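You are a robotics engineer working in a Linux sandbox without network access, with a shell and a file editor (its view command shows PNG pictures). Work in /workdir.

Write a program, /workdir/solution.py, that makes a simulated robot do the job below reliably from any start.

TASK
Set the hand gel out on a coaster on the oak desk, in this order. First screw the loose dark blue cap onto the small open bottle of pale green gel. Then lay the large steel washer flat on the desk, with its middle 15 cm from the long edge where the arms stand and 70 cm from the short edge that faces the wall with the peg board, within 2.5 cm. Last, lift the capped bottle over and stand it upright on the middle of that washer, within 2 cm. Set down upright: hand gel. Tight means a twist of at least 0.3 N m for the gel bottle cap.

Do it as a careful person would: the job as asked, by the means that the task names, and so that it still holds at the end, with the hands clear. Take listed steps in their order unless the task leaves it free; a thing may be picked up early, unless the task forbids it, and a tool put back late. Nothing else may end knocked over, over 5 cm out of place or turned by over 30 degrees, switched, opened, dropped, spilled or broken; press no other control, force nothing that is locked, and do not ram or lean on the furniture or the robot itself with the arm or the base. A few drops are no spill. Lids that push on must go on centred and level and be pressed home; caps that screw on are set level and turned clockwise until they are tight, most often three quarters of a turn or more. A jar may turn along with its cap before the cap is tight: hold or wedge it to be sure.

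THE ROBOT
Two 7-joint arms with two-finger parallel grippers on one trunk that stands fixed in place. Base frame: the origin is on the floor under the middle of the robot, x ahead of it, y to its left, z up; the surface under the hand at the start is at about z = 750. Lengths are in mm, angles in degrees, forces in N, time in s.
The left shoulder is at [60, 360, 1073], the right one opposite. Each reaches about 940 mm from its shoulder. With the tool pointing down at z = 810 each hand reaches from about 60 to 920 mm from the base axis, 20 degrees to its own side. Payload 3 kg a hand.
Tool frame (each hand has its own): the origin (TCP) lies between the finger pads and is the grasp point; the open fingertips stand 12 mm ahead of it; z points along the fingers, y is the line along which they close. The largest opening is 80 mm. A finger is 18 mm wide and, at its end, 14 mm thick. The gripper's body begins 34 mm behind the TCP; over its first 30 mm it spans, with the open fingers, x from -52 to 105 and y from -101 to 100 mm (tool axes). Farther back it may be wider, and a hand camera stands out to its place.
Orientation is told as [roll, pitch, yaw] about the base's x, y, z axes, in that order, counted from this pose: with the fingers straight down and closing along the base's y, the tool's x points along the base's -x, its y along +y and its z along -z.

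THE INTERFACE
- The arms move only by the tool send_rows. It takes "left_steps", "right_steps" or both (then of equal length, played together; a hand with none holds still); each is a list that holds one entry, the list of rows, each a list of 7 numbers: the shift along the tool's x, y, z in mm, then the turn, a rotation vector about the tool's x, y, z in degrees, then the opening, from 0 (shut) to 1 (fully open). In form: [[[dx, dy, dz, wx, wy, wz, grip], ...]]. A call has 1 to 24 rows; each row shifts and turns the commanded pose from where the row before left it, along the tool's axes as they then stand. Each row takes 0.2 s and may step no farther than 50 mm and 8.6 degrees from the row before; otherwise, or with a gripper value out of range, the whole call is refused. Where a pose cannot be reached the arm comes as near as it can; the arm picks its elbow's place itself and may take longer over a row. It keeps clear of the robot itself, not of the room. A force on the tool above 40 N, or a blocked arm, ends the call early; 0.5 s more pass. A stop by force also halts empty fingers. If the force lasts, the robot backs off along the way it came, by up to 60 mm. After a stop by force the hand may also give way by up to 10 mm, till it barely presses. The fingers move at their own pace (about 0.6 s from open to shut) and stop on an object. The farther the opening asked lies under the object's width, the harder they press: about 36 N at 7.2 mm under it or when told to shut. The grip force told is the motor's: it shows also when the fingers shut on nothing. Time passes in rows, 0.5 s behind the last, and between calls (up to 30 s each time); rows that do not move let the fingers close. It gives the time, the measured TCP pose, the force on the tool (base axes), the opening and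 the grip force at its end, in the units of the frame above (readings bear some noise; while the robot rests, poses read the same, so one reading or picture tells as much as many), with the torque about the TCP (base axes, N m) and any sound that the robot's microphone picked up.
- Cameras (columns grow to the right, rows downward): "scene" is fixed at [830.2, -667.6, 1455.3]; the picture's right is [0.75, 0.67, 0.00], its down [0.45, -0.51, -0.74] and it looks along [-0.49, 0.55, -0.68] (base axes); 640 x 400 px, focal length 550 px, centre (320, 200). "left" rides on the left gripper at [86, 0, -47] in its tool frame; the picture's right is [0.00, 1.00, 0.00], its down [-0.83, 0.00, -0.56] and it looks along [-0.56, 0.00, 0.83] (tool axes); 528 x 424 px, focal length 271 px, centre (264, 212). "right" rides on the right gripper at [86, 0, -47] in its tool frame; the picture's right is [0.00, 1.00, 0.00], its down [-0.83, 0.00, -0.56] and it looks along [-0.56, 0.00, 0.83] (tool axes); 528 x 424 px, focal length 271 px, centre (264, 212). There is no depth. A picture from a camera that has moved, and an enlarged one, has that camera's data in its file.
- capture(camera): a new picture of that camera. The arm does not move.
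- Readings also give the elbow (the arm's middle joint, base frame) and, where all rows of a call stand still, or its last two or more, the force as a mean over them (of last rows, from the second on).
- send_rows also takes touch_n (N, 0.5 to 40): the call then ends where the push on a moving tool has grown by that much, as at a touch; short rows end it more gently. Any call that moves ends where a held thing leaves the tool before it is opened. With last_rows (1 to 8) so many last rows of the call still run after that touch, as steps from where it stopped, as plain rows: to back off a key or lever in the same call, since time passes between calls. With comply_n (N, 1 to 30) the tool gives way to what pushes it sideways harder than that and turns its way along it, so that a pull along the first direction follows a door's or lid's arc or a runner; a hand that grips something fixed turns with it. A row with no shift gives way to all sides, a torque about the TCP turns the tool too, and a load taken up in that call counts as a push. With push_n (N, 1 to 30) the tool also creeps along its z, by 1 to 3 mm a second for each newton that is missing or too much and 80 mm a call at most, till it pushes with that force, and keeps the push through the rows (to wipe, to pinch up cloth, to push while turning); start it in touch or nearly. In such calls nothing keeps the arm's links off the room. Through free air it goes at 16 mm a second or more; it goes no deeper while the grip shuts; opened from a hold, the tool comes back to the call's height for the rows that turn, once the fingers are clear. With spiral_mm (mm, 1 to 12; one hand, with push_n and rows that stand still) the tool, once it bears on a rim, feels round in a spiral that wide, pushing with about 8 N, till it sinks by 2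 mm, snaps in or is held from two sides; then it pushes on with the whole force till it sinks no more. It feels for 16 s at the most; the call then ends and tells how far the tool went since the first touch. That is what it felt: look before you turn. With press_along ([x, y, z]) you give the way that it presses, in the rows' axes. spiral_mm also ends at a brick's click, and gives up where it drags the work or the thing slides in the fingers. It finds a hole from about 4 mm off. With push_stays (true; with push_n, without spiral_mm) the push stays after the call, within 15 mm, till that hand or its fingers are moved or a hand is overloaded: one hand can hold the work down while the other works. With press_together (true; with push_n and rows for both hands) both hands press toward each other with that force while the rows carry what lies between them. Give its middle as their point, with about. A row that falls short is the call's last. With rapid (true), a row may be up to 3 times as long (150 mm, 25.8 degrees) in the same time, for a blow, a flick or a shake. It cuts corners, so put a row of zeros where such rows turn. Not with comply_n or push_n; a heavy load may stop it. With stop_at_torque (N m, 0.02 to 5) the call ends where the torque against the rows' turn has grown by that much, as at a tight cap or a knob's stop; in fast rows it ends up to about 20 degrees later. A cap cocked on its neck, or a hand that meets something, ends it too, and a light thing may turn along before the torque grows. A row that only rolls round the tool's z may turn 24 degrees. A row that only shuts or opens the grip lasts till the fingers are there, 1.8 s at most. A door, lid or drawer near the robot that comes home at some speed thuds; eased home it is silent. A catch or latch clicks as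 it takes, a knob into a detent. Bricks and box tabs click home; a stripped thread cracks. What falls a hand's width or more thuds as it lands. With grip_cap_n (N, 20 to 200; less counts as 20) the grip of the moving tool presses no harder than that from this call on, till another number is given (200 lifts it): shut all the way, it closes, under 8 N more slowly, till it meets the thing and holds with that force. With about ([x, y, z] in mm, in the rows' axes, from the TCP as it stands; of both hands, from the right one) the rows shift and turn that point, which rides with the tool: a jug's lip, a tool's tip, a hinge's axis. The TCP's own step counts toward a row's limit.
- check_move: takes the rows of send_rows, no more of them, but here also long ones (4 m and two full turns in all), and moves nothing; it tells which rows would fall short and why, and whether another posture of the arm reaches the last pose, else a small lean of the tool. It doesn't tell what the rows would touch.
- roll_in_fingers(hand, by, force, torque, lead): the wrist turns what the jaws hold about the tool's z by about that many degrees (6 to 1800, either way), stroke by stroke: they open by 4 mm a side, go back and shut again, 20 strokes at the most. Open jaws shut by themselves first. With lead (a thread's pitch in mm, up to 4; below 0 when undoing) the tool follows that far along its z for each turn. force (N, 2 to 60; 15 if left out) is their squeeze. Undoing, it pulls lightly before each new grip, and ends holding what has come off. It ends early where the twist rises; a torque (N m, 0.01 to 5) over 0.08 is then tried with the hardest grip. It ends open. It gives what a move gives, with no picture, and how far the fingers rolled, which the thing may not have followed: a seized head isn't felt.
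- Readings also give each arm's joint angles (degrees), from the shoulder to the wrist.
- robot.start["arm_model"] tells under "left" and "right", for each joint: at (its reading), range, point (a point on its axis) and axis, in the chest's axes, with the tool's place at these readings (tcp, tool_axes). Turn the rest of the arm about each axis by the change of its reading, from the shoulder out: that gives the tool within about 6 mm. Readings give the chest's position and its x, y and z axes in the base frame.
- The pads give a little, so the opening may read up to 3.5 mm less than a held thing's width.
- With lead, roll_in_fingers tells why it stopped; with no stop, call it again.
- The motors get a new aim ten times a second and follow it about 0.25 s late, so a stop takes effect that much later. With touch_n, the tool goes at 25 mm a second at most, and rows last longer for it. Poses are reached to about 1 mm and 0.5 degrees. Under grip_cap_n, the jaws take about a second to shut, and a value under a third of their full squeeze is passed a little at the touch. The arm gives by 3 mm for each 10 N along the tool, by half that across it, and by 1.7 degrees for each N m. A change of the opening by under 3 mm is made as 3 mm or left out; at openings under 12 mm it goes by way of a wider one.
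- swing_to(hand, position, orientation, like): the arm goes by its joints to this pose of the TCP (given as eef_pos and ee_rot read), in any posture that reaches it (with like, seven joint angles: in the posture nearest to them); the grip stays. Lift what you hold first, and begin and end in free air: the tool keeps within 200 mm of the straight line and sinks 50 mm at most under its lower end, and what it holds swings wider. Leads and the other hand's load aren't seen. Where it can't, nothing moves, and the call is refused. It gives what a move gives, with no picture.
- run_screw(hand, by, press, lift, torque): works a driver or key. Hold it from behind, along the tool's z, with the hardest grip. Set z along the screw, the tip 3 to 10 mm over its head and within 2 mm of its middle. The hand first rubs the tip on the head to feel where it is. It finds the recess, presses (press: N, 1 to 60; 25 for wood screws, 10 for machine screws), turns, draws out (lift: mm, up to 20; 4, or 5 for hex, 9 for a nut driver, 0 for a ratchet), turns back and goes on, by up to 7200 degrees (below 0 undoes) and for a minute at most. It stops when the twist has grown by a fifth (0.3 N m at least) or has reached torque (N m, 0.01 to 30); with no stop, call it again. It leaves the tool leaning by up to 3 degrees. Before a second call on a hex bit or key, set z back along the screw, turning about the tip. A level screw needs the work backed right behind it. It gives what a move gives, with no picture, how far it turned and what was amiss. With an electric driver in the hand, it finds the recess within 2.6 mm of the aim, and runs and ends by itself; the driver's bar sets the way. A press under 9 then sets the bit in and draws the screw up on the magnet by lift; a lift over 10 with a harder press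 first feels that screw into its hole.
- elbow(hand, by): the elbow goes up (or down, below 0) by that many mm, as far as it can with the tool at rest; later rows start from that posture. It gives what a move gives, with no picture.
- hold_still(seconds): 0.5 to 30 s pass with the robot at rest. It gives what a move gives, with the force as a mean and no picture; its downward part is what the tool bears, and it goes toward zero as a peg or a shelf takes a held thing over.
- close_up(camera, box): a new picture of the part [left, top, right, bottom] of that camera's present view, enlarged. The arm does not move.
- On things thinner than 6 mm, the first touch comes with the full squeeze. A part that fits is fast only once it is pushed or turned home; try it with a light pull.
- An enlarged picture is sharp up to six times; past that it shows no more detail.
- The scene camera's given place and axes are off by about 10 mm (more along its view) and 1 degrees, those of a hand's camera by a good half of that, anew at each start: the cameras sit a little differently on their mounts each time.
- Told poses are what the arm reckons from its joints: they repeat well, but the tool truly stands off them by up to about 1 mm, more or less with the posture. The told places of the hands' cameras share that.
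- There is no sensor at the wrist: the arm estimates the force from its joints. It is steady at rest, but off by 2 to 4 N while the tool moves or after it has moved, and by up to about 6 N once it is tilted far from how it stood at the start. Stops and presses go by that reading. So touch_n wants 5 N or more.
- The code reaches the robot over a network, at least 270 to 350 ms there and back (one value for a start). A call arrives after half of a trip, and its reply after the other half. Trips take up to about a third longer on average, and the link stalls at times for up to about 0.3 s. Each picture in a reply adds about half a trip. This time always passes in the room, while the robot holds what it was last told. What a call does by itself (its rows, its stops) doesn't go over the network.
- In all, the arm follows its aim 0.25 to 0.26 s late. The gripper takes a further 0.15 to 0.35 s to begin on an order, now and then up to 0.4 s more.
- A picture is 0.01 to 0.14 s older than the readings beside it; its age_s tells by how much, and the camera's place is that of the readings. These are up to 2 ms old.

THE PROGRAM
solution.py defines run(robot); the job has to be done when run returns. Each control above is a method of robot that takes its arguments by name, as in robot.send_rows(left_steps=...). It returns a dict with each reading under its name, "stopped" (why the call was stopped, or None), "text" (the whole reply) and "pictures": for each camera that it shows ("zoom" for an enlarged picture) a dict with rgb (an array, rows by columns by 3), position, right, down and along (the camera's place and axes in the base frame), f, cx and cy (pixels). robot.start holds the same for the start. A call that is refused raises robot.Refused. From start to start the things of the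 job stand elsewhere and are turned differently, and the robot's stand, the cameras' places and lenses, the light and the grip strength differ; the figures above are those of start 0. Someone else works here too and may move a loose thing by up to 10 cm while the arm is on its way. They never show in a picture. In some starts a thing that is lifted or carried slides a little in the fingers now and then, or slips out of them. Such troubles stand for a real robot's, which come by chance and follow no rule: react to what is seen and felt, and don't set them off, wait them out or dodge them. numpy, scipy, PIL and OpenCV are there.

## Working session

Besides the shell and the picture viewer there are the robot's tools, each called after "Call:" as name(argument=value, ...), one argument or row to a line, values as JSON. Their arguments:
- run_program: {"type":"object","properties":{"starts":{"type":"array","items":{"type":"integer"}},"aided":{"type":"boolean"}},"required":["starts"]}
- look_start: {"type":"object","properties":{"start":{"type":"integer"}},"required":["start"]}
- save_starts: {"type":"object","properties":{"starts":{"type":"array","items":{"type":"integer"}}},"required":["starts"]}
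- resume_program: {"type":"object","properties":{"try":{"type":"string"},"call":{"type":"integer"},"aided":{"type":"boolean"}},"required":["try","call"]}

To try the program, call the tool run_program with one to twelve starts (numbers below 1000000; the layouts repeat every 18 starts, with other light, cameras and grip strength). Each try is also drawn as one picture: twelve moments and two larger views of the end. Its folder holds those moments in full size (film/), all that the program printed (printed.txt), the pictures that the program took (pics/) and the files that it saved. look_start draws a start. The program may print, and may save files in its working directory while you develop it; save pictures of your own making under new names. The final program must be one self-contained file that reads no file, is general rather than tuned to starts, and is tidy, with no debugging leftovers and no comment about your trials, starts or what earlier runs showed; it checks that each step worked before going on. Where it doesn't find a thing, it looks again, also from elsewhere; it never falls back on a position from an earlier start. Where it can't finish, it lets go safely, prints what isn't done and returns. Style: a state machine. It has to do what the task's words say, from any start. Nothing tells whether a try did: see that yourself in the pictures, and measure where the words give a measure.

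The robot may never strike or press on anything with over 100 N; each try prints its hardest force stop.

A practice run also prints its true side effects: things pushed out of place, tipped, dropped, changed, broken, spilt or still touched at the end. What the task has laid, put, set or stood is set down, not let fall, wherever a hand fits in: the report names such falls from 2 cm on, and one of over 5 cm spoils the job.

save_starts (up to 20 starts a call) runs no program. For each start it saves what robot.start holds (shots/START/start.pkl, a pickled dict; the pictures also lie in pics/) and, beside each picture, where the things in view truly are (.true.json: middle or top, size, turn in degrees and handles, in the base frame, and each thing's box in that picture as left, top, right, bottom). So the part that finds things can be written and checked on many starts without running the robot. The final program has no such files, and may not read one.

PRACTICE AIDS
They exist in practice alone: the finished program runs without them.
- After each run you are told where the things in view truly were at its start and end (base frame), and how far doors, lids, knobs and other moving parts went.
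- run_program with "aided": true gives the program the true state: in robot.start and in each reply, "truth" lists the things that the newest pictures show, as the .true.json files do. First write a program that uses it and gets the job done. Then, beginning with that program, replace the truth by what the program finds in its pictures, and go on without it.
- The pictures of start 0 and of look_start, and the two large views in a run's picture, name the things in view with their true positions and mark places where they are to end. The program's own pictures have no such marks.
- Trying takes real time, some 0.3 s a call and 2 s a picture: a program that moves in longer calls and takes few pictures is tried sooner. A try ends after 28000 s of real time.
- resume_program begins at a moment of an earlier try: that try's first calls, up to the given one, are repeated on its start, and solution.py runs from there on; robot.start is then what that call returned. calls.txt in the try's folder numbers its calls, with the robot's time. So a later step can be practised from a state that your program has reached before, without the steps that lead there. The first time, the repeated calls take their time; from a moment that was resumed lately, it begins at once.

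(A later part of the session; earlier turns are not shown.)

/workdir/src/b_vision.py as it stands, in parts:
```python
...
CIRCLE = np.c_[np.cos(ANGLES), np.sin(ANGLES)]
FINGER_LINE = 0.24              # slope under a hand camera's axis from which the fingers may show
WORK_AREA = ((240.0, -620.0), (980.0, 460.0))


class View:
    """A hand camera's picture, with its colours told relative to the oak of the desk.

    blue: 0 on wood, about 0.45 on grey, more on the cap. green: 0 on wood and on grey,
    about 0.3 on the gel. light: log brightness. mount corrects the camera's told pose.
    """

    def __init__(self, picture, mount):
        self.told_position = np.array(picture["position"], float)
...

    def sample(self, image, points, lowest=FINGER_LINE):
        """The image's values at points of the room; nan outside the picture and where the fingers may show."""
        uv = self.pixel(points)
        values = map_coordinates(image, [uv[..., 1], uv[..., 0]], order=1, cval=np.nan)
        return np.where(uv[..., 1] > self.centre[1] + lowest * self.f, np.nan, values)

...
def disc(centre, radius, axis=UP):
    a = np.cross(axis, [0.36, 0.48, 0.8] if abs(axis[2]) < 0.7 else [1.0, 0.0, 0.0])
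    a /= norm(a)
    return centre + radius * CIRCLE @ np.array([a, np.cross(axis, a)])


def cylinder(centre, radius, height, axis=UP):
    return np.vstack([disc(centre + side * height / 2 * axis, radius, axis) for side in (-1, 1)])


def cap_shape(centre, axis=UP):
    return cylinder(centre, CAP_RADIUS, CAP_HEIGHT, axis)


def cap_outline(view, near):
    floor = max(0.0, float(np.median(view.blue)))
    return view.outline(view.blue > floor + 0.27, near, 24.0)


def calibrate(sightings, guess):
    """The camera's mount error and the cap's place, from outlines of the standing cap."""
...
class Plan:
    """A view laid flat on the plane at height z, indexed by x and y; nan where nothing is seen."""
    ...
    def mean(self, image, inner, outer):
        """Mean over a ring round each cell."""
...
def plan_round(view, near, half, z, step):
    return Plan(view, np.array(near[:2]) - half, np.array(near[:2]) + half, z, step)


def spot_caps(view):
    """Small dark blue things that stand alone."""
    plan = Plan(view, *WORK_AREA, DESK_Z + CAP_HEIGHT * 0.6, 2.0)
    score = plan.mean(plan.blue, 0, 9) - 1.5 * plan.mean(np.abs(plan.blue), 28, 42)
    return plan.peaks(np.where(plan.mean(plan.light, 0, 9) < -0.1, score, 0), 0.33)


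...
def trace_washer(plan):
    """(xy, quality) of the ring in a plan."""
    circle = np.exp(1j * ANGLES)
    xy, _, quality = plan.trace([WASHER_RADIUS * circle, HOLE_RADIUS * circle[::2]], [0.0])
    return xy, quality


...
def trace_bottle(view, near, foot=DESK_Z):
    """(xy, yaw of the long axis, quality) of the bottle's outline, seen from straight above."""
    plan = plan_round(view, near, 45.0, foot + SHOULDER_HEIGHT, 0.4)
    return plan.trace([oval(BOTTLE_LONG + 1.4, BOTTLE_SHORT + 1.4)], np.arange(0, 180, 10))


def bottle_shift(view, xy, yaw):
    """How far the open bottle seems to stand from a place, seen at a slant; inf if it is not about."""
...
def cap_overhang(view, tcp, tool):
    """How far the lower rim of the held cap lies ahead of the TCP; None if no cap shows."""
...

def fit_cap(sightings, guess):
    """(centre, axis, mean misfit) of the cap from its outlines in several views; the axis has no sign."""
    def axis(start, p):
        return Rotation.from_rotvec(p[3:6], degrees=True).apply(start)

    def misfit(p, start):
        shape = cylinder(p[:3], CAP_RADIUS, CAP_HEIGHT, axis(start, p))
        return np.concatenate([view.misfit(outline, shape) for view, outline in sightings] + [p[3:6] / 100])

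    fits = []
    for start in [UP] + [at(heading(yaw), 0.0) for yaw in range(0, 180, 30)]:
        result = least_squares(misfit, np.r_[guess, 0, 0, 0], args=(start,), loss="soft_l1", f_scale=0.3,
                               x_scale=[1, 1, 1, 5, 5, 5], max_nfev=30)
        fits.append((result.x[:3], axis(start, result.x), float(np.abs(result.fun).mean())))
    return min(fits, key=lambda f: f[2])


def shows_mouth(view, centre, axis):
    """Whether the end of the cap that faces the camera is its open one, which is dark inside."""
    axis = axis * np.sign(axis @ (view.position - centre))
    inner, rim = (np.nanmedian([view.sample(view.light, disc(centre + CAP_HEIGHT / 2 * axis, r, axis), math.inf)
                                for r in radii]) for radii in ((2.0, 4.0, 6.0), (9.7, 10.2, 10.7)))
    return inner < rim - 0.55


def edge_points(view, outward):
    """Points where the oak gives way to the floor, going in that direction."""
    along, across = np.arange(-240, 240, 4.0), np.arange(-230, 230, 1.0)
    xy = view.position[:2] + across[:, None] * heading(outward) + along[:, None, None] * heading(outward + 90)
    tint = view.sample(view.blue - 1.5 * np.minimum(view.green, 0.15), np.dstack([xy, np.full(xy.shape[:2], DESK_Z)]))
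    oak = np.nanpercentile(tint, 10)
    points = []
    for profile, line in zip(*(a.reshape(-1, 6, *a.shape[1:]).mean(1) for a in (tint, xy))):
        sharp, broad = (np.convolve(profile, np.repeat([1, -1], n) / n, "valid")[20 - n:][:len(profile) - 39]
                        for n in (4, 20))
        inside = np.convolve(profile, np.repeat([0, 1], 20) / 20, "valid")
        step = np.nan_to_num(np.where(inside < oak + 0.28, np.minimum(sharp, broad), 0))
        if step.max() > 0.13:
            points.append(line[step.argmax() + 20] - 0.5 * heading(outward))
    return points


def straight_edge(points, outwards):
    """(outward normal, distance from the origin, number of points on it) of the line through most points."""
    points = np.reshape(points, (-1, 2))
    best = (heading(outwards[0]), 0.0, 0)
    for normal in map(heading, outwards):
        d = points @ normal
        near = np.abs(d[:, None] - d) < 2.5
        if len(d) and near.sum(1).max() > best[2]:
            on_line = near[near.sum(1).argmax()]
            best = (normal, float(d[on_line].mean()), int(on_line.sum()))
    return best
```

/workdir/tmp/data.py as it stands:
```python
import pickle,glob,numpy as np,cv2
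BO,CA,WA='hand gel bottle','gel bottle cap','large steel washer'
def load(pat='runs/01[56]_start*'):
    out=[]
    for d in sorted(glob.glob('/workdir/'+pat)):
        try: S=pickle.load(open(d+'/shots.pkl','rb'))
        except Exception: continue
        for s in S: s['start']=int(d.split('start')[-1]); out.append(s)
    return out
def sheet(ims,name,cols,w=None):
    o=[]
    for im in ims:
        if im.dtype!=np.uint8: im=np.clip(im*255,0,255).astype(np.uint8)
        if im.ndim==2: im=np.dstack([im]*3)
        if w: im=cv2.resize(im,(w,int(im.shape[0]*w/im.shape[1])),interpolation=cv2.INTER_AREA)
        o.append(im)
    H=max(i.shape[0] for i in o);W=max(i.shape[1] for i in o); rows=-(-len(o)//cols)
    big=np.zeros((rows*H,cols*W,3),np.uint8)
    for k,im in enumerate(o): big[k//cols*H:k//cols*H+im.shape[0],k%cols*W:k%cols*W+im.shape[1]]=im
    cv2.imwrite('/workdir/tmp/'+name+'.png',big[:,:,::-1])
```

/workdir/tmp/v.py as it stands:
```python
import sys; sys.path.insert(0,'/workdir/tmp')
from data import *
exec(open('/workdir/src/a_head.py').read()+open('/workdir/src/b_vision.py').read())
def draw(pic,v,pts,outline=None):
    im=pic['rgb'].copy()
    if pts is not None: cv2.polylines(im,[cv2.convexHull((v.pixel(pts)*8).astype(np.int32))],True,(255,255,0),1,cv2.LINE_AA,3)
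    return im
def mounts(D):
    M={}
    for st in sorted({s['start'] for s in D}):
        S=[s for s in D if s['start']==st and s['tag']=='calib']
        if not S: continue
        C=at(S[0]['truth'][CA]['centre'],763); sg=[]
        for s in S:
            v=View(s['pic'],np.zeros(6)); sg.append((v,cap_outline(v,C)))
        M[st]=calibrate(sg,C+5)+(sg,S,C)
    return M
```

```bash
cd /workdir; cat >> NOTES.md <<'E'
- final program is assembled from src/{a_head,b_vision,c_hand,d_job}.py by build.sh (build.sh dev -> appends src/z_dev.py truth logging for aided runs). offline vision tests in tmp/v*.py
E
python3 - <<'E'
s=open('src/b_vision.py').read()
a=s.index('class View:'); b=s.index('    def sample(')
s=s[:a]+'''class Camera:
    """A pinhole camera. Its told pose is corrected by mount: a shift and a turn in its own axes."""

    def __init__(self, position, axes, f, centre, mount):
        self.told_position, self.told_axes = np.array(position, float), axes
        self.f, self.centre = f, np.array(centre) - 0.5
        self.remount(mount)

    def remount(self, mount):
        self.position = self.told_position + self.told_axes @ mount[:3]
        self.axes = self.told_axes @ Rotation.from_rotvec(mount[3:], degrees=True).as_matrix()

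    def pixel(self, points):
        d = (np.asarray(points, float) - self.position) @ self.axes
        return self.centre + self.f * d[..., :2] / np.maximum(d[..., 2:], 1.0)

    def point(self, pixel, z):
        """Where the ray through a pixel meets the height z."""
        ray = self.axes @ np.append((np.asarray(pixel) - self.centre) / self.f, 1.0)
        return self.position + ray * (z - self.position[2]) / min(ray[2], -1e-3)

    def scale(self, point):
        """Pixels per mm at a point."""
        return self.f / max((point - self.position) @ self.axes[:, 2], 1.0)


def picture_axes(picture):
    return Rotation.from_matrix(np.array([picture[k] for k in ("right", "down", "along")]).T).as_matrix()


class View(Camera):
    """A hand camera's picture, with its colours told relative to the oak of the desk.

    blue: 0 on oak, about 0.45 on grey. green: 0 on oak and on grey, about 0.3 on the gel.
    purple: about 0.4 on the floor and on grey, 1 or more on the cap. light: log brightness.
    """

    def __init__(self, picture, mount):
        super().__init__(picture["position"], picture_axes(picture), picture["f"], (picture["cx"], picture["cy"]), mount)
        log = np.log(cv2.GaussianBlur(picture["rgb"].astype(np.float32), (0, 0), 1.0) + 4)
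        red, blue, light = log[..., 0] - log[..., 1], log[..., 2] - log[..., 1], log[..., 1]
        wood = (red > 0.1) & (red < 0.5) & (blue < -0.22) & (blue > -0.75)
        if not wood.any():
            wood[:] = True
        self.blue = blue - np.median(blue[wood])
        self.green = np.median(red[wood]) - red - 0.6 * self.blue
        self.purple = self.blue - 1.5 * np.minimum(self.green, 0.15)
        self.light = light - np.median(light[wood])

'''+s[b:]
s=s.replace('''    floor = max(0.0, float(np.median(view.blue)))
    return view.outline(view.blue > floor + 0.27, near, 24.0)''','''    return view.outline((view.purple > CAP_PURPLE) & (view.green < -0.05), near, 24.0)


def cap_shows(view, centre):
    """Whether the cap fills the picture round that point."""
    ring = disc(centre, 5.0, (centre - view.position) / norm(centre - view.position))
    return np.mean(view.sample(view.purple, ring, math.inf) > CAP_PURPLE) > 0.75''')
s=s.replace("WORK_AREA =","CAP_PURPLE = 0.6\nWORK_AREA =")
s=s.replace("view.sample(view.blue - 1.5 * np.minimum(view.green, 0.15), np","view.sample(view.purple, np")
s=s.replace('''def cap_shape(centre, axis=UP):
    return cylinder(centre, CAP_RADIUS, CAP_HEIGHT, axis)


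''','')
s=s.replace('''def fit_cap(''','''def cap_side_shift(view, tcp, tool):
    """How far the cap between the opened fingers lies off their middle."""
    sideways = np.arange(-19.0, 19.1, 0.5)
    points = tcp + np.array([[[0.0, y, z] for y in sideways] for z in (0.0, 3.0, 6.0)]) @ tool.T
    cap = view.sample(view.purple, points, math.inf) > CAP_PURPLE + 0.15
    return abs(float((cap * sideways).sum() / cap.sum())) if cap.mean() > 0.2 else math.inf


def fit_cap(''')
s=s[:s.index('def straight_edge')]+'''def straight_edge(points, outwards):
    """(outward normal, distance from the origin, number of points on it) of the line through most points."""
    points = np.reshape(points, (-1, 2))
    best = (0.0, heading(outwards[0]), 0.0, 0)
    for normal in map(heading, outwards):
        d = points @ normal
        support = np.exp(-((d[:, None] - d) / 3.0) ** 2).sum(1)
        if len(d) and support.max() > best[0]:
            on_line = np.abs(d - d[support.argmax()]) < 4.0
            best = (support.max(), normal, float(d[on_line].mean()), int(on_line.sum()))
    return best[1:]


def covered_places(views):
    """Points of the work area where no view shows bare oak."""
    plans = [Plan(view, *WORK_AREA, DESK_Z, 5.0) for view in views]
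    seen = np.any([plan.seen for plan in plans], axis=0)
    bare = np.any([(np.abs(plan.blue) < 0.22) & (np.abs(plan.green) < 0.13) for plan in plans], axis=0)
    return plans[0].xy[seen & ~bare]
'''
open('src/b_vision.py','w').write(s)
E
cat > src/a_head.py <<'E'
"""Screw the cap onto the hand gel, lay the washer out as a coaster and stand the bottle on it.

Lengths are in mm and angles in degrees, in the robot's base frame unless said otherwise.
"""
import math
from collections import Counter
from enum import Enum, auto
from typing import NamedTuple

import cv2
import numpy as np
from scipy.ndimage import gaussian_filter, map_coordinates
from scipy.optimize import least_squares, minimize
from scipy.spatial import cKDTree
from scipy.spatial.transform import Rotation

# The desk and the things on it. The wall with the peg board is on the robot's left.
DESK_Z = 750.0
CAP_RADIUS, CAP_HEIGHT = 11.5, 26.0
BOTTLE_LONG, BOTTLE_SHORT, BOTTLE_HEIGHT = 38.0, 25.0, 89.0
GEL_HEIGHT, SHOULDER_HEIGHT = 55.0, 64.0
CAP_STARTED, CAP_SEATED = 80.0, 77.0    # from the bottle's foot to the cap's lower rim
THREAD_PITCH = 3.0
WASHER_RADIUS, HOLE_RADIUS, WASHER_HEIGHT = 33.5, 15.5, 4.0

# The job.
FROM_NEAR_EDGE, FROM_PEG_BOARD_EDGE = 150.0, 700.0
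WASHER_TOLERANCE, BOTTLE_TOLERANCE = 12.0, 18.0     # inside the task's 25 and 20 mm
TWIST_ENOUGH, TWIST_AIM = 0.4, 0.52                 # N m, above the task's 0.3
# The washer's hole is wider than the bottle is thick, so the bottle stands firm only this far
# to one side of it, across its short axis.
FOOT_OFFSET = 11.0

UP = np.array([0.0, 0.0, 1.0])


class Setback(Exception):
    """A step did not work out; the hands let go and the job takes stock anew."""


def norm(v):
    return float(np.linalg.norm(v))


def heading(yaw):
    return np.array([math.cos(math.radians(yaw)), math.sin(math.radians(yaw))])


def bearing(v):
    return math.degrees(math.atan2(v[1], v[0]))


def wrap(angle, period=360.0):
    return (angle + period / 2) % period - period / 2


def at(xy, z):
    return np.array([xy[0], xy[1], z], float)
E
cat > src/c_hand.py <<'E'


# ---------------------------------------------------------------- hands

TOOL_DOWN = np.diag([-1.0, 1.0, -1.0])
FULL_OPENING = 80.0
LIGHT_GRIP, HARD_GRIP = 20, 200
CLEAR_Z = DESK_Z + 135          # a TCP this high passes over the capped bottle
OVERHEAD_Z = DESK_Z + 250       # a camera's height for a look straight down
SHOULDERS = {"left": (60.0, 360.0), "right": (60.0, -360.0)}
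YAW_RANGES = {"left": (-235.0, 80.0), "right": (-100.0, 215.0)}
RESTS = {"left": (400.0, 560.0, 1100.0), "right": (420.0, -520.0, 1100.0)}


class Pose(NamedTuple):
    """A TCP pose. The hand's camera looks toward yaw; a lean above 0 swings the fingers that way too."""

    position: np.ndarray
    yaw: float
    lean: float = 0.0

    @property
    def axes(self):
        return Rotation.from_euler("yz", [-self.lean, self.yaw], degrees=True).as_matrix() @ TOOL_DOWN

    def backed(self, distance):
        return self._replace(position=self.position - distance * self.axes[:, 2])

    def raised_to(self, z):
        return self._replace(position=at(self.position, z))


def under_hand(tcp, yaw, points, margin):
    """Which points lie under an upright gripper or its camera, or within a margin of them."""
    d = np.asarray(points) - tcp
    ahead, aside = d @ heading(yaw), np.abs(d @ heading(yaw + 90))
    body = (ahead > -35 - margin) & (ahead < 52 + margin) & (aside < 101 + margin)
    return body | ((ahead > -105 - margin) & (ahead < 0) & (aside < 40 + margin))


class Hand:
    """One arm with its gripper and camera."""

    def __init__(self, robot, readings, side):
        self.robot, self.readings, self.side = robot, readings, side
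        self.shoulder = np.array(SHOULDERS[side])
        self.yaw, self.lean = 0.0, 0.0
        self.opening = min(self.width, FULL_OPENING)
        self.held_width = None
        self.mount = np.zeros(6)
        self._follow()
        picture = robot.start["pictures"][side]
        self.camera_position = self.axes.T @ (np.array(picture["position"]) - self.position)
        self.camera_axes = self.axes.T @ picture_axes(picture)
        self.lens = picture["f"], (picture["cx"], picture["cy"])
        self.picture_size = np.array(picture["rgb"].shape[1::-1])

    def read(self, name):
        return self.readings[f"{self.side}_{name}"]

    @property
    def position(self):
        return np.array(self.read("eef_pos"), float)

    @property
    def axes(self):
        return Rotation.from_euler("xyz", self.read("ee_rot"), degrees=True).as_matrix() @ TOOL_DOWN

    @property
    def pose(self):
        return Pose(self.position, self.yaw, self.lean)

    @property
    def width(self):
        return self.read("grip_width")

    def _follow(self):
        """Keep yaw counting on past a half turn, as the wrist does."""
        _, across, ahead = self.axes.T
        self.yaw += wrap(bearing(across) - 90 - self.yaw)
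        self.lean = math.degrees(math.atan2(ahead[:2] @ heading(self.yaw), -ahead[2]))

    def _rows(self, poses, step, turn):
        rows, last, axes = [], self.pose, self.axes
        for pose in poses:
            shift = pose.position - last.position
            swing = np.array([pose.yaw - last.yaw, pose.lean - last.lean])
            n = max(1, math.ceil(norm(shift) / step), math.ceil(norm(swing) / turn))
            for i in range(1, n + 1):
                after = Pose(None, *(np.array([last.yaw, last.lean]) + swing * i / n)).axes
                rows.append([*(axes.T @ shift / n), *Rotation.from_matrix(axes.T @ after).as_rotvec(degrees=True)])
                axes = after
            last = pose
        return rows

    def _steps(self, rows):
        return {f"{self.side}_steps": [[[*map(float, row), self.opening / FULL_OPENING] for row in rows]]}

    def send(self, rows, **options):
        """Play rows of shifts and turns. Tells whether a touch that was asked for ended them."""
        while rows:
            turned = np.cumsum([norm(row[3:]) for row in rows[:24]])
            n = int((turned < 170).sum())
            reply = self.robot.send_rows(**self._steps(rows[:n]), **options)
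            self.readings.update(reply)
            self._follow()
            stop = reply["stopped"] or ""
            if self.held_width and ("left the tool" in stop or abs(self.width - self.held_width) > 4):
                self.held_width = None
                raise Setback(f"what the {self.side} hand held has slipped")
            if stop and "touch_n" not in options:
                raise Setback(f"the {self.side} arm was stopped: {stop}")
            if stop:
                return True
            rows = rows[n:]
        return False

    def reaches(self, poses):
        try:
            return "every row is in reach" in self.robot.check_move(**self._steps(self._rows(poses, 400, 60)))["text"]
        except self.robot.Refused:
            return False

    def first_in_reach(self, ways):
        """The first of several lists of poses that the arm can follow from here."""
        for way in ways:
            if self.reaches(way):
                return way
        raise Setback(f"the {self.side} arm cannot reach there")

    def yaws(self, yaw, period):
        """The yaws equal to this one, but for whole periods, that the wrist allows; the nearest first."""
        low, high = YAW_RANGES[self.side]
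        return sorted(np.arange(low + (yaw - low) % period, high, period), key=lambda y: abs(y - self.yaw))

    def move(self, *poses, step=45.0, turn=7.5, within=3.0):
        """Go through poses in straight lines and end within a distance of the last."""
        self.send(self._rows(poses, step, turn))
        for _ in range(2):
            if norm(self.position - poses[-1].position) < within:
                return
            self.send(self._rows(poses[-1:], min(step, 10.0), turn))
        if norm(self.position - poses[-1].position) > 3.0:
            raise Setback(f"the {self.side} arm fell short")

    def travel(self, pose, **how):
        """Go to a pose by way of a height that clears everything."""
        way = [self.pose.raised_to(CLEAR_Z)] if self.position[2] < CLEAR_Z - 3 else []
        if pose.position[2] < CLEAR_Z:
            way.append(pose.raised_to(CLEAR_Z))
        self.move(*way, pose, **how)

    def feel_toward(self, pose, step, force):
        """Go toward a pose; tells whether something was met. A touch counts once it is felt twice."""
        felt_at = None
        while self.send(self._rows([pose], step, 7.5), touch_n=force):
            if felt_at is not None and norm(self.position - felt_at) < 1.0:
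                return True
            felt_at, step = self.position, min(step, 1.5)
        return False

    def reach_in(self, pose):
        """Go the last stretch to a grasp, where nothing should be met."""
        if self.feel_toward(pose, 5.0, 8):
            raise Setback(f"the {self.side} hand met something on its way in")
        self.move(pose, within=0.4)

    def touch_down(self, z, slack):
        """Lower the hand till it or its load bears, which should be within slack of the TCP height z."""
        if not self.feel_toward(self.pose.raised_to(z - slack), 1.5, 5):
            raise Setback(f"the {self.side} hand found nothing under it")

    def nudge(self, depth):
        self.send([[0, 0, depth / 2, 0, 0, 0]] * 2 + [[0] * 6])

    def screw(self, angle, advance=0.0, step=12.0):
        """Turn clockwise about the vertical, sinking along the tool's axis by advance."""
        n = math.ceil(abs(angle) / step)
        axis = UP if abs(self.lean) < 2 else self.axes.T @ -UP
        self.send([[0, 0, advance / n, *(axis * angle / n)]] * n)

    def pause(self, rows=4):
        self.send([[0] * 6] * rows)

    def open(self, opening):
        self.held_width, self.opening = None, min(opening, FULL_OPENING)
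        self.pause(1)

    def grasp(self, width, force):
        self.opening = 0.0
        self.send([[0] * 6], grip_cap_n=force)
        if not width - 3.5 < self.width < width + 2.5:
            raise Setback(f"the {self.side} hand shut to {self.width:.0f} mm, not on a thing of {width:.0f} mm")
        self.held_width = self.width

    def release(self, gap=18.0):
        """Open in stages, so that the thing settles between the fingers and gets no kick."""
        width = self.width
        for more in (4.0, 8.0, gap):
            self.open(width + more)

    def rest(self):
        """Back away from whatever is near and go to the resting place."""
        rest = Pose(np.array(RESTS[self.side]), 0.0)
        if norm(self.position - rest.position) < 10:
            return
        if self.position[2] < CLEAR_Z and abs(self.lean) > 30:
            self.move(self.pose.backed(70), step=20)
        if self.position[2] < CLEAR_Z + 40:
            self.move(self.pose.raised_to(CLEAR_Z + 40))
        self.opening = FULL_OPENING
        self.move(rest, within=8)

    def viewpoint(self, target, yaw, distance, dip, lean=0.0):
        """The pose in which the camera sees a target from that far, looking down by dip."""
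        sight = at(heading(yaw) * math.cos(math.radians(dip)), -math.sin(math.radians(dip)))
        return Pose(target - distance * sight - Pose(None, yaw, lean).axes @ self.camera_position, yaw, lean)

    def go_above(self, xy):
        """Bring the camera straight over a place."""
        ways = ([self.viewpoint(at(xy, DESK_Z), yaw, OVERHEAD_Z - DESK_Z, 90, -20)] for yaw in self.yaws(0, 45))
        self.travel(self.first_in_reach(ways)[0])

    def look(self):
        return View(self.robot.capture(camera=self.side)["pictures"][self.side], self.mount)

    def look_closely(self, point, half):
        """An enlarged view of what lies within half mm of a point."""
        camera = Camera(self.position + self.axes @ self.camera_position, self.axes @ self.camera_axes,
                        *self.lens, self.mount)
        reach = min(half * camera.scale(point), self.picture_size[1] / 2)
        middle = np.clip(camera.pixel(point), reach, self.picture_size - reach)
        box = [int(v) for v in (*(middle - reach), *(middle + reach))]
        return View(self.robot.close_up(camera=self.side, box=box)["pictures"]["zoom"], self.mount)

    def overhang(self):
        """How far the held cap's lower rim lies ahead of the TCP; it grows when the cap slides."""
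        view = self.look_closely(self.position + 12 * self.axes[:, 2], 35)
        overhang = cap_overhang(view, self.position, self.axes)
        if overhang is None:
            raise Setback("the cap does not show between the fingers")
        return overhang
E
cat > src/d_job.py <<'E'


# ---------------------------------------------------------------- the job

WORK_SPOT = np.array([600.0, -165.0])       # both arms can work on a bottle that stands about here
RELAY_SPOT = np.array([560.0, 40.0])        # both arms can pick up and set down about here
SURVEY_POSES = {"right": [(450, -330, -15), (500, -50, -10), (660, -180, 0)], "left": [(660, 150, 0), (500, 250, -10)]}
SURVEY_Z = DESK_Z + 360
CAP_GRIP = 18.0                 # the TCP holds the cap this far above its lower rim
BODY_GRIP, SIDE_GRIP = 62.0, 56.0
FINGERTIP = 11.0
CARRY_HEIGHT = 11.0             # low, so that a thing that slips lands unharmed
CARRY_STEP = 12.0
MOST_SETBACKS, MOST_VISITS = 12, 14


class State(Enum):
    SURVEY = auto()
    TAKE_STOCK = auto()
    PLACE_OPEN_BOTTLE = auto()
    FETCH_CAP = auto()
    START_CAP = auto()
    RUN_CAP_DOWN = auto()
    ALIGN_BOTTLE = auto()
    TIGHTEN_CAP = auto()
    LAY_WASHER = auto()
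    STAND_BOTTLE = auto()
    CHECK_RESULT = auto()
    LIFT_CAP_OFF = auto()
    SET_UPRIGHT = auto()
    CLEAR_BOTTLE_AWAY = auto()
    DONE = auto()


class Cap(NamedTuple):
    """The cap as last seen; above is the view of it from straight above."""

    centre: np.ndarray
    axis: np.ndarray
    above: View

    @property
    def xy(self):
        return self.centre[:2]

    @property
    def lying(self):
        return abs(self.axis[2]) < 0.6

    @property
    def on_bottle(self):
        return self.centre[2] > DESK_Z + 60

    @property
    def upright(self):
        return not self.lying and (self.on_bottle or not shows_mouth(self.above, self.centre, self.axis))


def keep_off(*circles):
    """A test for points that lie in any of the (centre, radius) circles."""
    return lambda points: np.any([np.linalg.norm(points - c, axis=1) < r for c, r in circles], axis=0)


class Job:
    def __init__(self, robot):
        self.robot = robot
        readings = dict(robot.start)
        self.left, self.right = Hand(robot, readings, "left"), Hand(robot, readings, "right")
        self.places = {}            # where each thing was last seen or put
        self.cap = None
        self.bottle_yaw = 0.0
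        self.near_edge = self.goal = self.clutter = None
        self.started = self.run_down = self.tight = self.washer_laid = False

    # ------------------------------------------------------------ finding things

    def use(self, hand):
        (self.left if hand is self.right else self.right).rest()
        return hand

    def hands_by_distance(self, xy):
        return sorted((self.right, self.left), key=lambda hand: norm(xy - hand.shoulder))

    def survey_views(self, hand, yaw=0.0):
        self.use(hand)
        for x, y, lean in SURVEY_POSES[hand.side]:
            pose = Pose(at((x, y), SURVEY_Z), yaw, lean)
            if hand.reaches([pose]):
                hand.travel(pose)
                yield hand.look()

    def search(self, name, spot, examine):
        """Examine the thing where it was last; failing that, look over the desk for it from several sides."""
        def guesses():
            if name in self.places:
                yield self.places[name]
            for turn in (0.0, 60.0, -60.0):
                for hand in (self.right, self.left):
                    for view in self.survey_views(hand, turn):
                        yield from (xy for xy, _ in spot(view)[:2])

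        for guess in guesses():
            try:
                found = examine(guess)
            except Setback:
                found = None
            if found is not None:
                return found
        raise Setback(f"the {name} is not to be found")

    @staticmethod
    def centre_over(hand, spot, xy):
        """Bring the camera straight over the thing that is nearest to a place; gives its place or None."""
        for _ in range(4):
            hand.go_above(xy)
            view = hand.look()
            found = [place for place, _ in spot(view)]
            if not found:
                return None
            xy = min(found, key=lambda place: norm(place - xy))
            if norm(xy - view.position[:2]) < 12:
                return xy
        return None

    def find_open_bottle(self):
        def examine(guess):
            hand = self.use(self.right)
            xy = self.centre_over(hand, spot_bottles, guess)
            if xy is None:
                return None
            xy, yaw, quality = trace_bottle(hand.look_closely(at(xy, DESK_Z + SHOULDER_HEIGHT), 38), xy)
            return (xy, yaw) if quality > 0.45 else None

        self.places["bottle"], self.bottle_yaw = self.search("bottle", spot_bottles, examine)
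        return self.places["bottle"]

    def find_cap(self, hand=None):
        """Measure the cap from above and at a slant, wherever and however it lies."""
        def examine(guess):
            eye = self.use(hand or self.hands_by_distance(guess - (0, 100))[0])
            xy = self.centre_over(eye, spot_caps, guess)
            if xy is None:
                return None
            above = eye.look_closely(at(xy, DESK_Z + 55), 42)
            outline = cap_outline(above, at(xy, DESK_Z + 55))
            if outline is None:
                return None
            thickness = (outline + np.roll(outline, len(outline) // 2)).min()
            z = np.clip(above.position[2] - above.f * 2 * CAP_RADIUS / thickness - 8, DESK_Z + 12, DESK_Z + 100)
            middle = above.point(2 * outline @ CIRCLE / len(CIRCLE), z)
            for yaw in eye.yaws(eye.yaw, 70):
                pose = eye.viewpoint(middle, yaw, 215 if z < DESK_Z + 50 else 170, 55)
                if eye.reaches([pose]):
                    eye.travel(pose)
                    slant = eye.look_closely(middle, 42)
                    seen = cap_outline(slant, middle)
                    if seen is not None:
                        centre, axis, misfit = fit_cap([(above, outline), (slant, seen)], middle)
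                        if misfit < 0.7:
                            return Cap(centre, axis, above)
                    if not cap_shows(slant, middle):
                        return None
            return None

        self.cap = self.search("cap", spot_caps, examine)
        self.places["cap"] = self.cap.xy
        if self.started:
            self.places["bottle"] = self.cap.xy
        return self.cap

    def find_capped_bottle(self, hand=None):
        """Measure the capped bottle, which must stand upright; gives the TCP height at which to hold its cap."""
        cap = self.find_cap(hand)
        if not cap.on_bottle or cap.lying:
            raise Setback("the capped bottle does not stand")
        foot = DESK_Z + (WASHER_HEIGHT if norm(cap.xy - self.places.get("washer", (0, 0))) < WASHER_RADIUS else 0)
        _, self.bottle_yaw, quality = trace_bottle(cap.above, cap.xy, foot)
        if quality < 0.35:
            raise Setback("the bottle does not show under its cap")
        return foot + CAP_SEATED + CAP_GRIP

    def find_washer(self):
        def examine(xy):
            for _ in range(3):
                hand = self.use(self.hands_by_distance(xy)[0])
                ways = ([hand.viewpoint(at(xy, DESK_Z), yaw, 240, 62)] for yaw in hand.yaws(0, 45))
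                hand.travel(hand.first_in_reach(ways)[0])
                found, quality = trace_washer(plan_round(hand.look(), xy, 150, DESK_Z + WASHER_HEIGHT, 1.0))
                if quality < 0.4:
                    return None
                if norm(found - xy) < 40:
                    return found
                xy = found
            return None

        self.places["washer"] = self.search("washer", spot_washers, examine)
        return self.places["washer"]

    def calibrate_camera(self, hand):
        """Find how the hand's camera sits on its mount from looks at the standing cap from all round."""
        def examine(guess):
            xy = self.centre_over(self.use(hand), spot_caps, guess)
            if xy is None:
                return None
            middle, sightings = at(xy, DESK_Z + CAP_HEIGHT / 2), []
            looks = [(205, 60, 0), (290, 72, 0), (240, 47, 0), (235, 90, -20)]
            for i, yaw in enumerate(sorted(hand.yaws(20, 40), reverse=hand is self.left)):
                pose = hand.viewpoint(middle, yaw, *looks[i % len(looks)])
                if hand.reaches([pose]):
                    hand.travel(pose)
                    view = hand.look_closely(middle, 48)
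                    sightings.append((view, cap_outline(view, middle)))
            sightings = [(view, outline) for view, outline in sightings if outline is not None]
            while len(sightings) >= 4:
                mount, xy, misfits = calibrate(sightings, xy)
                if misfits.max() < 0.7:
                    return mount, xy
                del sightings[misfits.argmax()]
            return None

        hand.mount, self.places["cap"] = self.search("cap", spot_caps, examine)

    def measure_desk(self, views):
        """Find the near edge and the edge toward the peg board, and from them the washer's place."""
        points = [p for view in views for p in edge_points(view, 180)]
        toward, distance, support = straight_edge(points, np.arange(165, 195, 0.1))
        if support < 8:
            raise Setback("the desk's near edge is not to be found")
        hand, outward = self.use(self.left), bearing(toward) - 90
        end_points, seen_in = [], 0
        for along in (860, 940, 760, 1020, 660):
            over = toward * (distance - 75) + heading(outward) * along
            pose = hand.viewpoint(at(over, DESK_Z), outward - 90 + wrap(180 - outward + 90) - 180 + 180 - 180, 350, 90, -20)
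            pose = hand.viewpoint(at(over, DESK_Z), wrap(outward - 90), 350, 90, -20)
            if not hand.reaches([pose]):
                continue
            hand.travel(pose)
            view = hand.look()
            points += edge_points(view, 180)
            found = edge_points(view, outward)
            end_points += found
            seen_in += len(found) >= 4
            if seen_in >= 2 and straight_edge(end_points, [outward])[2] >= max(8, 0.7 * len(end_points)):
                break
        else:
            raise Setback("the desk's edge toward the peg board is not to be found")
        toward, distance, _ = straight_edge(points, np.arange(165, 195, 0.1))
        sideways, length, _ = straight_edge(end_points, [bearing(toward) - 90])
        self.near_edge = toward, distance
        self.goal = toward * (distance - FROM_NEAR_EDGE) + sideways * (length - FROM_PEG_BOARD_EDGE)

    # ------------------------------------------------------------ free places and ways

    def inside_edge(self, points):
        toward, distance = self.near_edge
        return distance - points @ toward

    def free_spot(self, near, blocked, room=45.0):
        """The nearest place on the desk that is not blocked and has that much room from other things."""
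        grid = near + np.mgrid[-300:301:10, -300:301:10].reshape(2, -1).T
        free = ~blocked(grid) & (self.inside_edge(grid) > 90) & (self.clutter.query(grid)[0] > room)
        if not free.any():
            raise Setback("there is no free place on the desk")
        return min(grid[free], key=lambda xy: norm(xy - near))

    def way_round(self, start, end, blocked):
        """The corners of a short way over the desk that is not blocked, but for right at its start."""
        def trouble(via):
            path = np.vstack([np.linspace(start, via, 30), np.linspace(via, end, 30)])
            bad = blocked(path) | (self.inside_edge(path) < 30) | (self.clutter.query(path)[0] < 38)
            return norm(via - start) + norm(end - via) + 20 * bad @ np.r_[
                np.full(30, norm(via - start) / 30), np.full(30, norm(end - via) / 30)]

        middle = (start + end) / 2
        vias = [middle] + [c + r * heading(a) for c in (start, middle, end) for r in (60, 120, 200)
                           for a in range(0, 360, 30)]
        return [min(vias, key=trouble), end]

    def work_spot(self, cap_room):
        """Where the bottle should stand to be worked on: where it is, if that will do."""
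        others = [(self.places[name], room) for name, room in (("cap", cap_room), ("washer", 110))
                  if name in self.places]
        best, here = self.free_spot(WORK_SPOT, keep_off(*others)), self.places["bottle"]
        will_do = all(norm(here - xy) > room - 10 for xy, room in others)
        return here if will_do and norm(here - WORK_SPOT) < norm(best - WORK_SPOT) + 25 else best

    def washer_circle(self):
        return self.places.get("washer", np.zeros(2)), WASHER_RADIUS + 30

    # ------------------------------------------------------------ grasping and carrying

    def take_cap(self, hand, pose, force=HARD_GRIP):
        """Grasp the cap, on the desk or on the bottle, after a last look that it is still there."""
        hand.opening = 52.0
        hand.travel(pose.raised_to(pose.position[2] + 55))
        if not cap_shows(hand.look_closely(self.cap.centre, 45), self.cap.centre):
            raise Setback("the cap is no longer where it was")
        hand.reach_in(pose)
        hand.grasp(2 * CAP_RADIUS, force)

    @staticmethod
    def carry(hand, way, yaw=None):
        """Lift the load just off the desk and take it along a way."""
        z, yaw = hand.position[2] + CARRY_HEIGHT, hand.yaw if yaw is None else yaw
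        hand.move(hand.pose.raised_to(z), step=4)
        hand.move(*[Pose(at(xy, z), yaw, hand.lean) for xy in way], step=CARRY_STEP, turn=5, within=1.5)

    @staticmethod
    def set_down(hand, z):
        """Set the load down, which should bear with the TCP about at z, and draw the hand up."""
        hand.touch_down(z, 8)
        hand.release()
        hand.move(hand.pose.raised_to(hand.position[2] + 20), hand.pose.raised_to(CLEAR_Z), step=20)

    def move_capped_bottle(self, z, to, turn=0.0):
        """Carry the capped bottle elsewhere, turning it clockwise by an angle on the way."""
        start = self.places["bottle"]
        way = self.way_round(start, to, keep_off(self.washer_circle()))
        for hand in self.hands_by_distance(to - (0, 100)):
            for yaw in hand.yaws(self.bottle_yaw, 180):
                if hand.reaches([Pose(at(start, z + 55), yaw), Pose(at(start, z), yaw), Pose(at(to, z), yaw - turn)]):
                    self.take_cap(self.use(hand), Pose(at(start, z), yaw))
                    self.carry(hand, way, yaw - turn)
                    self.places["bottle"] = self.places["cap"] = to
                    return self.set_down(hand, DESK_Z + CAP_SEATED + CAP_GRIP)
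        raise Setback("neither arm can carry the bottle there")

    # ------------------------------------------------------------ states

    def survey(self):
        views = {}
        for hand in (self.right, self.left):
            views[hand] = list(self.survey_views(hand))
            caps = [seen for view in views[hand] for seen in spot_caps(view)]
            if caps and "cap" not in self.places:
                self.places["cap"] = max(caps, key=lambda seen: seen[1])[0]
            self.calibrate_camera(hand)
            for view in views[hand]:
                view.remount(hand.mount)
        views = views[self.right] + views[self.left]
        self.measure_desk(views)
        for name, spot in (("bottle", spot_bottles), ("washer", spot_washers)):
            found = [seen for view in views for seen in spot(view) if seen[0][1] < self.goal[1] + 120]
            if found:
                self.places[name] = max(found, key=lambda seen: seen[1])[0]
        covered = covered_places(views)
        covered = covered[(self.inside_edge(covered) > 15) & ~keep_off(*[(xy, 55) for xy in self.places.values()])(covered)]
        self.clutter = cKDTree(np.vstack([covered, np.zeros(2)]))
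        return State.PLACE_OPEN_BOTTLE

    def take_stock(self):
        """After a setback: see how the cap stands, and go on from the step that this calls for."""
        if self.clutter is None:
            return State.SURVEY
        cap = self.find_cap()
        if not cap.on_bottle:
            if self.started and cap.lying and self.body_side(cap):
                return State.SET_UPRIGHT
            self.started = self.run_down = self.tight = False
            return State.PLACE_OPEN_BOTTLE
        if not self.started and cap.centre[2] - CAP_HEIGHT / 2 > DESK_Z + (CAP_STARTED + BOTTLE_HEIGHT) / 2:
            return State.LIFT_CAP_OFF
        self.started, self.places["bottle"] = True, cap.xy
        if self.tight:
            return State.LAY_WASHER
        return State.ALIGN_BOTTLE if self.run_down else State.RUN_CAP_DOWN

    def place_open_bottle(self):
        """Bring the open bottle to where both arms can work on it, with room to pick the cap up."""
        hand, start = self.right, self.find_open_bottle()
        spot = self.work_spot(cap_room=105 if self.cap is None or self.cap.upright else 155)
        if spot is start:
            return State.FETCH_CAP
        z = DESK_Z + BODY_GRIP
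        hover, grip, _ = hand.first_in_reach([Pose(at(start, z + 60), yaw), Pose(at(start, z), yaw), Pose(at(spot, z), yaw)]
                                             for yaw in hand.yaws(self.bottle_yaw, 180))
        hand.opening = 70.0
        hand.travel(hover)
        if bottle_shift(hand.look(), start, self.bottle_yaw) > 12:
            return State.PLACE_OPEN_BOTTLE
        hand.reach_in(grip)
        hand.grasp(BOTTLE_SHORT, LIGHT_GRIP)
        self.carry(hand, self.way_round(start, spot, keep_off((self.places["cap"], 48), self.washer_circle())))
        self.places["bottle"] = spot
        self.set_down(hand, z)
        return State.PLACE_OPEN_BOTTLE

    def fetch_cap(self):
        hand, bottle = self.right, self.places["bottle"]
        cap = self.find_cap(hand)
        if cap.on_bottle:
            return State.TAKE_STOCK
        if norm(cap.xy - bottle) < (94 if cap.upright else 144):
            return State.PLACE_OPEN_BOTTLE
        if not cap.upright:
            return State.SET_UPRIGHT
        z = cap.centre[2] - CAP_HEIGHT / 2
        z = CAP_GRIP + (DESK_Z if z < DESK_Z + 2.5 else z)
        grip = hand.first_in_reach([Pose(at(cap.xy, z), yaw)] for yaw in hand.yaws(bearing(bottle - cap.xy), 30)
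                                   if not under_hand(cap.xy, yaw, bottle, 35))[0]
        self.take_cap(hand, grip)
        return State.START_CAP

    def start_cap(self):
        """Set the held cap on the neck. Where it lands on the rim, try the likeliest place that is left."""
        hand, neck, rim = self.right, self.places["bottle"], DESK_Z + BOTTLE_HEIGHT
        home = hand.pose
        yaw = hand.first_in_reach([Pose(at(neck, CLEAR_Z), yaw), Pose(at(neck, rim), yaw - 240)]
                                  for yaw in (175, 195, 155))[0].yaw
        hand.travel(Pose(at(neck, CLEAR_Z), yaw), step=20)
        if bottle_shift(hand.look(), neck, self.bottle_yaw) < 12:
            offsets = np.dstack(np.mgrid[-4:4:0.1, -4:4:0.1])
            spread = np.hypot(offsets @ heading(yaw) / 1.2, offsets @ heading(yaw + 90) / 0.8)
            belief = (1 + spread ** 2 / 5) ** -3.5
            overhang = hand.overhang()
            for _ in range(16):
                offset = offsets.reshape(-1, 2)[gaussian_filter(belief, 4).argmax()]
                hand.move(hand.pose.raised_to(rim + overhang + 5), step=10)
                hand.move(Pose(at(neck + offset, rim + overhang + 5), yaw), within=0.3)
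                if not hand.feel_toward(hand.pose.raised_to(DESK_Z + CAP_SEATED + overhang - 4), 1.5, 5):
                    break
                overhang = hand.overhang()
                if hand.position[2] - overhang < DESK_Z + (CAP_STARTED + BOTTLE_HEIGHT) / 2:
                    self.started, self.places["cap"] = True, neck
                    return State.RUN_CAP_DOWN
                belief[np.linalg.norm(neck + offsets - hand.position[:2], axis=2) < 0.7] *= 0.1
        hand.travel(home.raised_to(home.position[2] + 15), step=20)
        self.set_down(hand, home.position[2])
        raise Setback("the cap did not go onto the neck")

    def run_cap_down(self):
        """Turn the cap down to its seat, pressing so that the desk keeps the bottle from turning along."""
        hand, stroke, press = self.right, 240.0, 2.6
        travel = CAP_STARTED - CAP_SEATED
        if hand.held_width is None:
            z = self.find_capped_bottle(hand) + travel / 2
            self.take_cap(hand, hand.first_in_reach([Pose(at(self.cap.xy, z), yaw), Pose(at(self.cap.xy, z), yaw - stroke)]
                                                    for yaw in (175, 195, 155))[0])
        for i in range(3):
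            if i:
                xy, yaw = hand.position[:2], hand.yaw + stroke
                hand.screw(-stroke, step=22)
                hand.move(Pose(at(xy, DESK_Z + CAP_SEATED + travel + CAP_GRIP), yaw), within=0.5)
                hand.grasp(2 * CAP_RADIUS, HARD_GRIP)
            advance = min(travel, THREAD_PITCH * stroke / 360)
            travel -= advance
            hand.nudge(press)
            hand.screw(stroke, advance)
            hand.nudge(-press)
            hand.release()
        self.run_down = True
        return State.ALIGN_BOTTLE

    def align_bottle(self):
        """Stand the capped bottle at the work spot with its flat faces toward the left hand's fingers."""
        hand = self.right
        z = self.find_capped_bottle(hand)
        here, turn = self.places["bottle"], (self.bottle_yaw - 90) % 180
        spot = self.work_spot(cap_room=0)
        if spot is not here:
            self.move_capped_bottle(z, spot, wrap(turn, 180))
        elif abs(wrap(turn, 180)) > 7:
            self.take_cap(hand, hand.first_in_reach([Pose(at(here, z), yaw), Pose(at(here, z), yaw - turn)]
                                                    for yaw in hand.yaws(hand.yaw, 45))[0])
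            hand.screw(turn, step=8)
            hand.release()
        else:
            return State.TIGHTEN_CAP
        return State.ALIGN_BOTTLE

    def tighten_cap(self):
        """The left hand holds the bottle from the side and reads the twist; the right one, leaning away, turns."""
        turner, holder, xy = self.right, self.left, self.places["bottle"]
        turn = Pose(at(xy, DESK_Z + CAP_SEATED + CAP_GRIP - 1), 105, 45)
        hold = Pose(at(xy + (0, 3), DESK_Z + SIDE_GRIP), 90, -82)
        turner.opening, holder.opening = 52.0, FULL_OPENING
        turner.travel(Pose(at(xy - (0, 70), CLEAR_Z + 15), 90))
        turner.move(Pose(at(xy - (0, 70), CLEAR_Z + 15), 90, 45))
        holder.move(Pose(at(xy + (0, 280), CLEAR_Z + 100), 0), Pose(at(xy + (0, 140), CLEAR_Z + 15), 90, -82))
        holder.move(hold.backed(85), step=25)
        if not cap_shows(holder.look(), self.cap.centre):
            raise Setback("the bottle is no longer where it was")
        holder.reach_in(hold)
        holder.grasp(BOTTLE_SHORT, HARD_GRIP)
        turner.move(turn.backed(45), step=25)
        turner.reach_in(turn)
        twist = 0.0
        for stroke in range(8):
            if stroke:
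                turner.move(turn, turn=5, within=0.5)
            turner.grasp(2 * CAP_RADIUS, HARD_GRIP)
            turner.pause()
            slack, twists = holder.read("moment")[2], [0.0]
            while len(twists) <= 10 and twist < TWIST_AIM:
                turner.screw(4, step=1.5)
                turner.pause(3)
                twists.append(slack - holder.read("moment")[2])
                twist = max(twist, (twists[-1] + twists[-2]) / 2)
            turner.release(26)
            if twist >= TWIST_ENOUGH:
                break
        turner.move(turner.pose.backed(60), step=20)
        holder.release(45)
        holder.rest()
        if twist < TWIST_ENOUGH:
            raise Setback(f"the cap took a twist of only {twist:.2f} N m")
        print(f"The cap is tight: it took a twist of {twist:.2f} N m.")
        self.tight = True
        return State.LAY_WASHER

    def lay_washer(self):
        start, bottle = self.find_washer(), self.places["bottle"]
        self.washer_laid = norm(start - self.goal) < WASHER_TOLERANCE
        if self.washer_laid:
            return State.STAND_BOTTLE
        if norm(bottle - start) < 94 or norm(bottle - self.goal) < 150:
            return State.CLEAR_BOTTLE_AWAY
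        hand, yaw, way = self.plan_washer_carry(start, bottle)
        z = DESK_Z + FINGERTIP
        self.use(hand).opening = FULL_OPENING
        hand.travel(Pose(at(start, z + 95), yaw))
        xy, quality = trace_washer(plan_round(hand.look(), start, 70, DESK_Z + WASHER_HEIGHT, 0.7))
        if quality < 0.4 or norm(xy - start) > 8:
            return State.LAY_WASHER
        hand.reach_in(Pose(at(xy, z + 10), yaw))
        hand.touch_down(z, 6)
        if hand.position[2] > z + 2.5:
            raise Setback("a finger came down on the washer")
        hand.move(hand.pose.raised_to(hand.position[2] + 0.8))
        hand.grasp(2 * WASHER_RADIUS, HARD_GRIP)
        self.carry(hand, way)
        self.places["washer"] = way[-1]
        self.set_down(hand, z)
        return State.LAY_WASHER

    def plan_washer_carry(self, start, bottle):
        """(hand, yaw, way) that take the washer to its place, or else to where the other arm reaches it."""
        def crowding(yaw):
            return sum(under_hand(xy, yaw, self.clutter.data, 15).sum() for xy in (start, end)) // 5

        z = DESK_Z + FINGERTIP
        for end in (self.goal, self.free_spot(RELAY_SPOT, keep_off((bottle, 160)), room=70)):
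            for hand in self.hands_by_distance(end):
                for yaw in sorted(hand.yaws(bearing(bottle - start), 30), key=crowding):
                    if under_hand(start, yaw, bottle, 35):
                        continue
                    way = self.way_round(start, end, lambda path: under_hand(path, yaw, bottle, 35))
                    if hand.reaches([Pose(at(start, z + 125), yaw)] + [Pose(at(xy, z), yaw) for xy in [start] + way]):
                        return hand, yaw, way
        raise Setback("neither arm can carry the washer")

    def stand_bottle(self):
        z = self.find_capped_bottle()
        start = self.places["bottle"]
        across = heading(self.bottle_yaw + 90)
        across *= 1 if across @ (start - self.goal) > 0 else -1
        beside = self.places["washer"] + 75 * across
        way = self.way_round(start, beside, keep_off(self.washer_circle()))
        choices = ((hand, yaw) for hand in self.hands_by_distance(self.goal) for yaw in hand.yaws(self.bottle_yaw, 180)
                   if hand.reaches([Pose(at(start, z + 55), yaw)]
                                   + [Pose(at(xy, z + 20), yaw) for xy in [start, *way, self.goal]]))
        hand, yaw = next(choices, (None, None))
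        if hand is None:
            self.move_capped_bottle(z, self.free_spot(RELAY_SPOT, keep_off((self.places["washer"], 110))))
            return State.STAND_BOTTLE
        self.take_cap(self.use(hand), Pose(at(start, z), yaw), LIGHT_GRIP)
        self.carry(hand, way)
        washer, quality = trace_washer(plan_round(hand.look(), self.goal, 70, DESK_Z + WASHER_HEIGHT, 0.7))
        self.places["bottle"] = self.places["cap"] = beside
        if quality < 0.35 or norm(washer - self.goal) > WASHER_TOLERANCE + 3:
            self.set_down(hand, z)
            return State.LAY_WASHER
        self.places["washer"] = washer
        for offset in (FOOT_OFFSET, FOOT_OFFSET + 2, FOOT_OFFSET + 4):
            bearing_z = DESK_Z + WASHER_HEIGHT + CAP_SEATED + hand.overhang()
            hand.move(hand.pose.raised_to(bearing_z + 7), step=4)
            hand.move(Pose(at(washer + offset * across, bearing_z + 7), yaw), step=CARRY_STEP, within=0.7)
            self.places["bottle"] = self.places["cap"] = hand.position[:2]
            hand.touch_down(bearing_z, 8)
            hand.release()
            hand.pause()
            if cap_side_shift(hand.look_closely(hand.position, 35), hand.position, hand.axes) < 6:
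                hand.move(hand.pose.raised_to(CLEAR_Z + 10), step=8)
                return State.CHECK_RESULT
            hand.grasp(2 * CAP_RADIUS, LIGHT_GRIP)
        raise Setback("the bottle leans on the washer")

    def check_result(self):
        let_go_at = self.places["bottle"]
        self.find_capped_bottle()
        washer, quality = trace_washer(plan_round(self.cap.above, self.cap.xy, 60, DESK_Z + WASHER_HEIGHT, 0.5))
        if quality < 0.25:
            raise Setback("the washer does not show under the bottle")
        self.places["washer"] = washer
        off_goal, off_washer = norm(washer - self.goal), norm(self.cap.xy - washer)
        if off_goal > WASHER_TOLERANCE + 6:
            return State.LAY_WASHER
        if off_washer > BOTTLE_TOLERANCE or norm(self.cap.xy - let_go_at) > 8:
            return State.STAND_BOTTLE
        print(f"The washer lies {off_goal:.0f} mm from its place; the bottle stands on it, {off_washer:.0f} mm from its middle.")
        return State.DONE

    def clear_bottle_away(self):
        """Take the bottle out of the way of the hand that has to move the washer."""
        z = self.find_capped_bottle()
        spot = self.free_spot(RELAY_SPOT - (0, 80), keep_off((self.places["washer"], 160), (self.goal, 180)))
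        self.move_capped_bottle(z, spot)
        return State.LAY_WASHER

    def lift_cap_off(self):
        """Put a cap that has come to rest on the neck's rim back on the desk."""
        hand, cap = self.use(self.right), self.cap
        spot = self.free_spot(cap.xy - (100, 100), keep_off((cap.xy, 160), self.washer_circle()))
        grip, over = hand.first_in_reach([Pose(cap.centre + 5 * UP, yaw), Pose(at(spot, CLEAR_Z), yaw)]
                                         for yaw in hand.yaws(hand.yaw, 45))
        self.take_cap(hand, grip)
        hand.travel(over.raised_to(DESK_Z + CAP_GRIP + 15), step=20)
        self.places["cap"] = spot
        self.set_down(hand, DESK_Z + CAP_GRIP)
        return State.TAKE_STOCK

    def body_side(self, cap):
        """On which side along its axis a lying cap has the bottle: 1, -1, or 0 for neither."""
        hand = self.use(self.hands_by_distance(cap.xy)[0])
        hand.go_above(cap.xy)
        view = hand.look()
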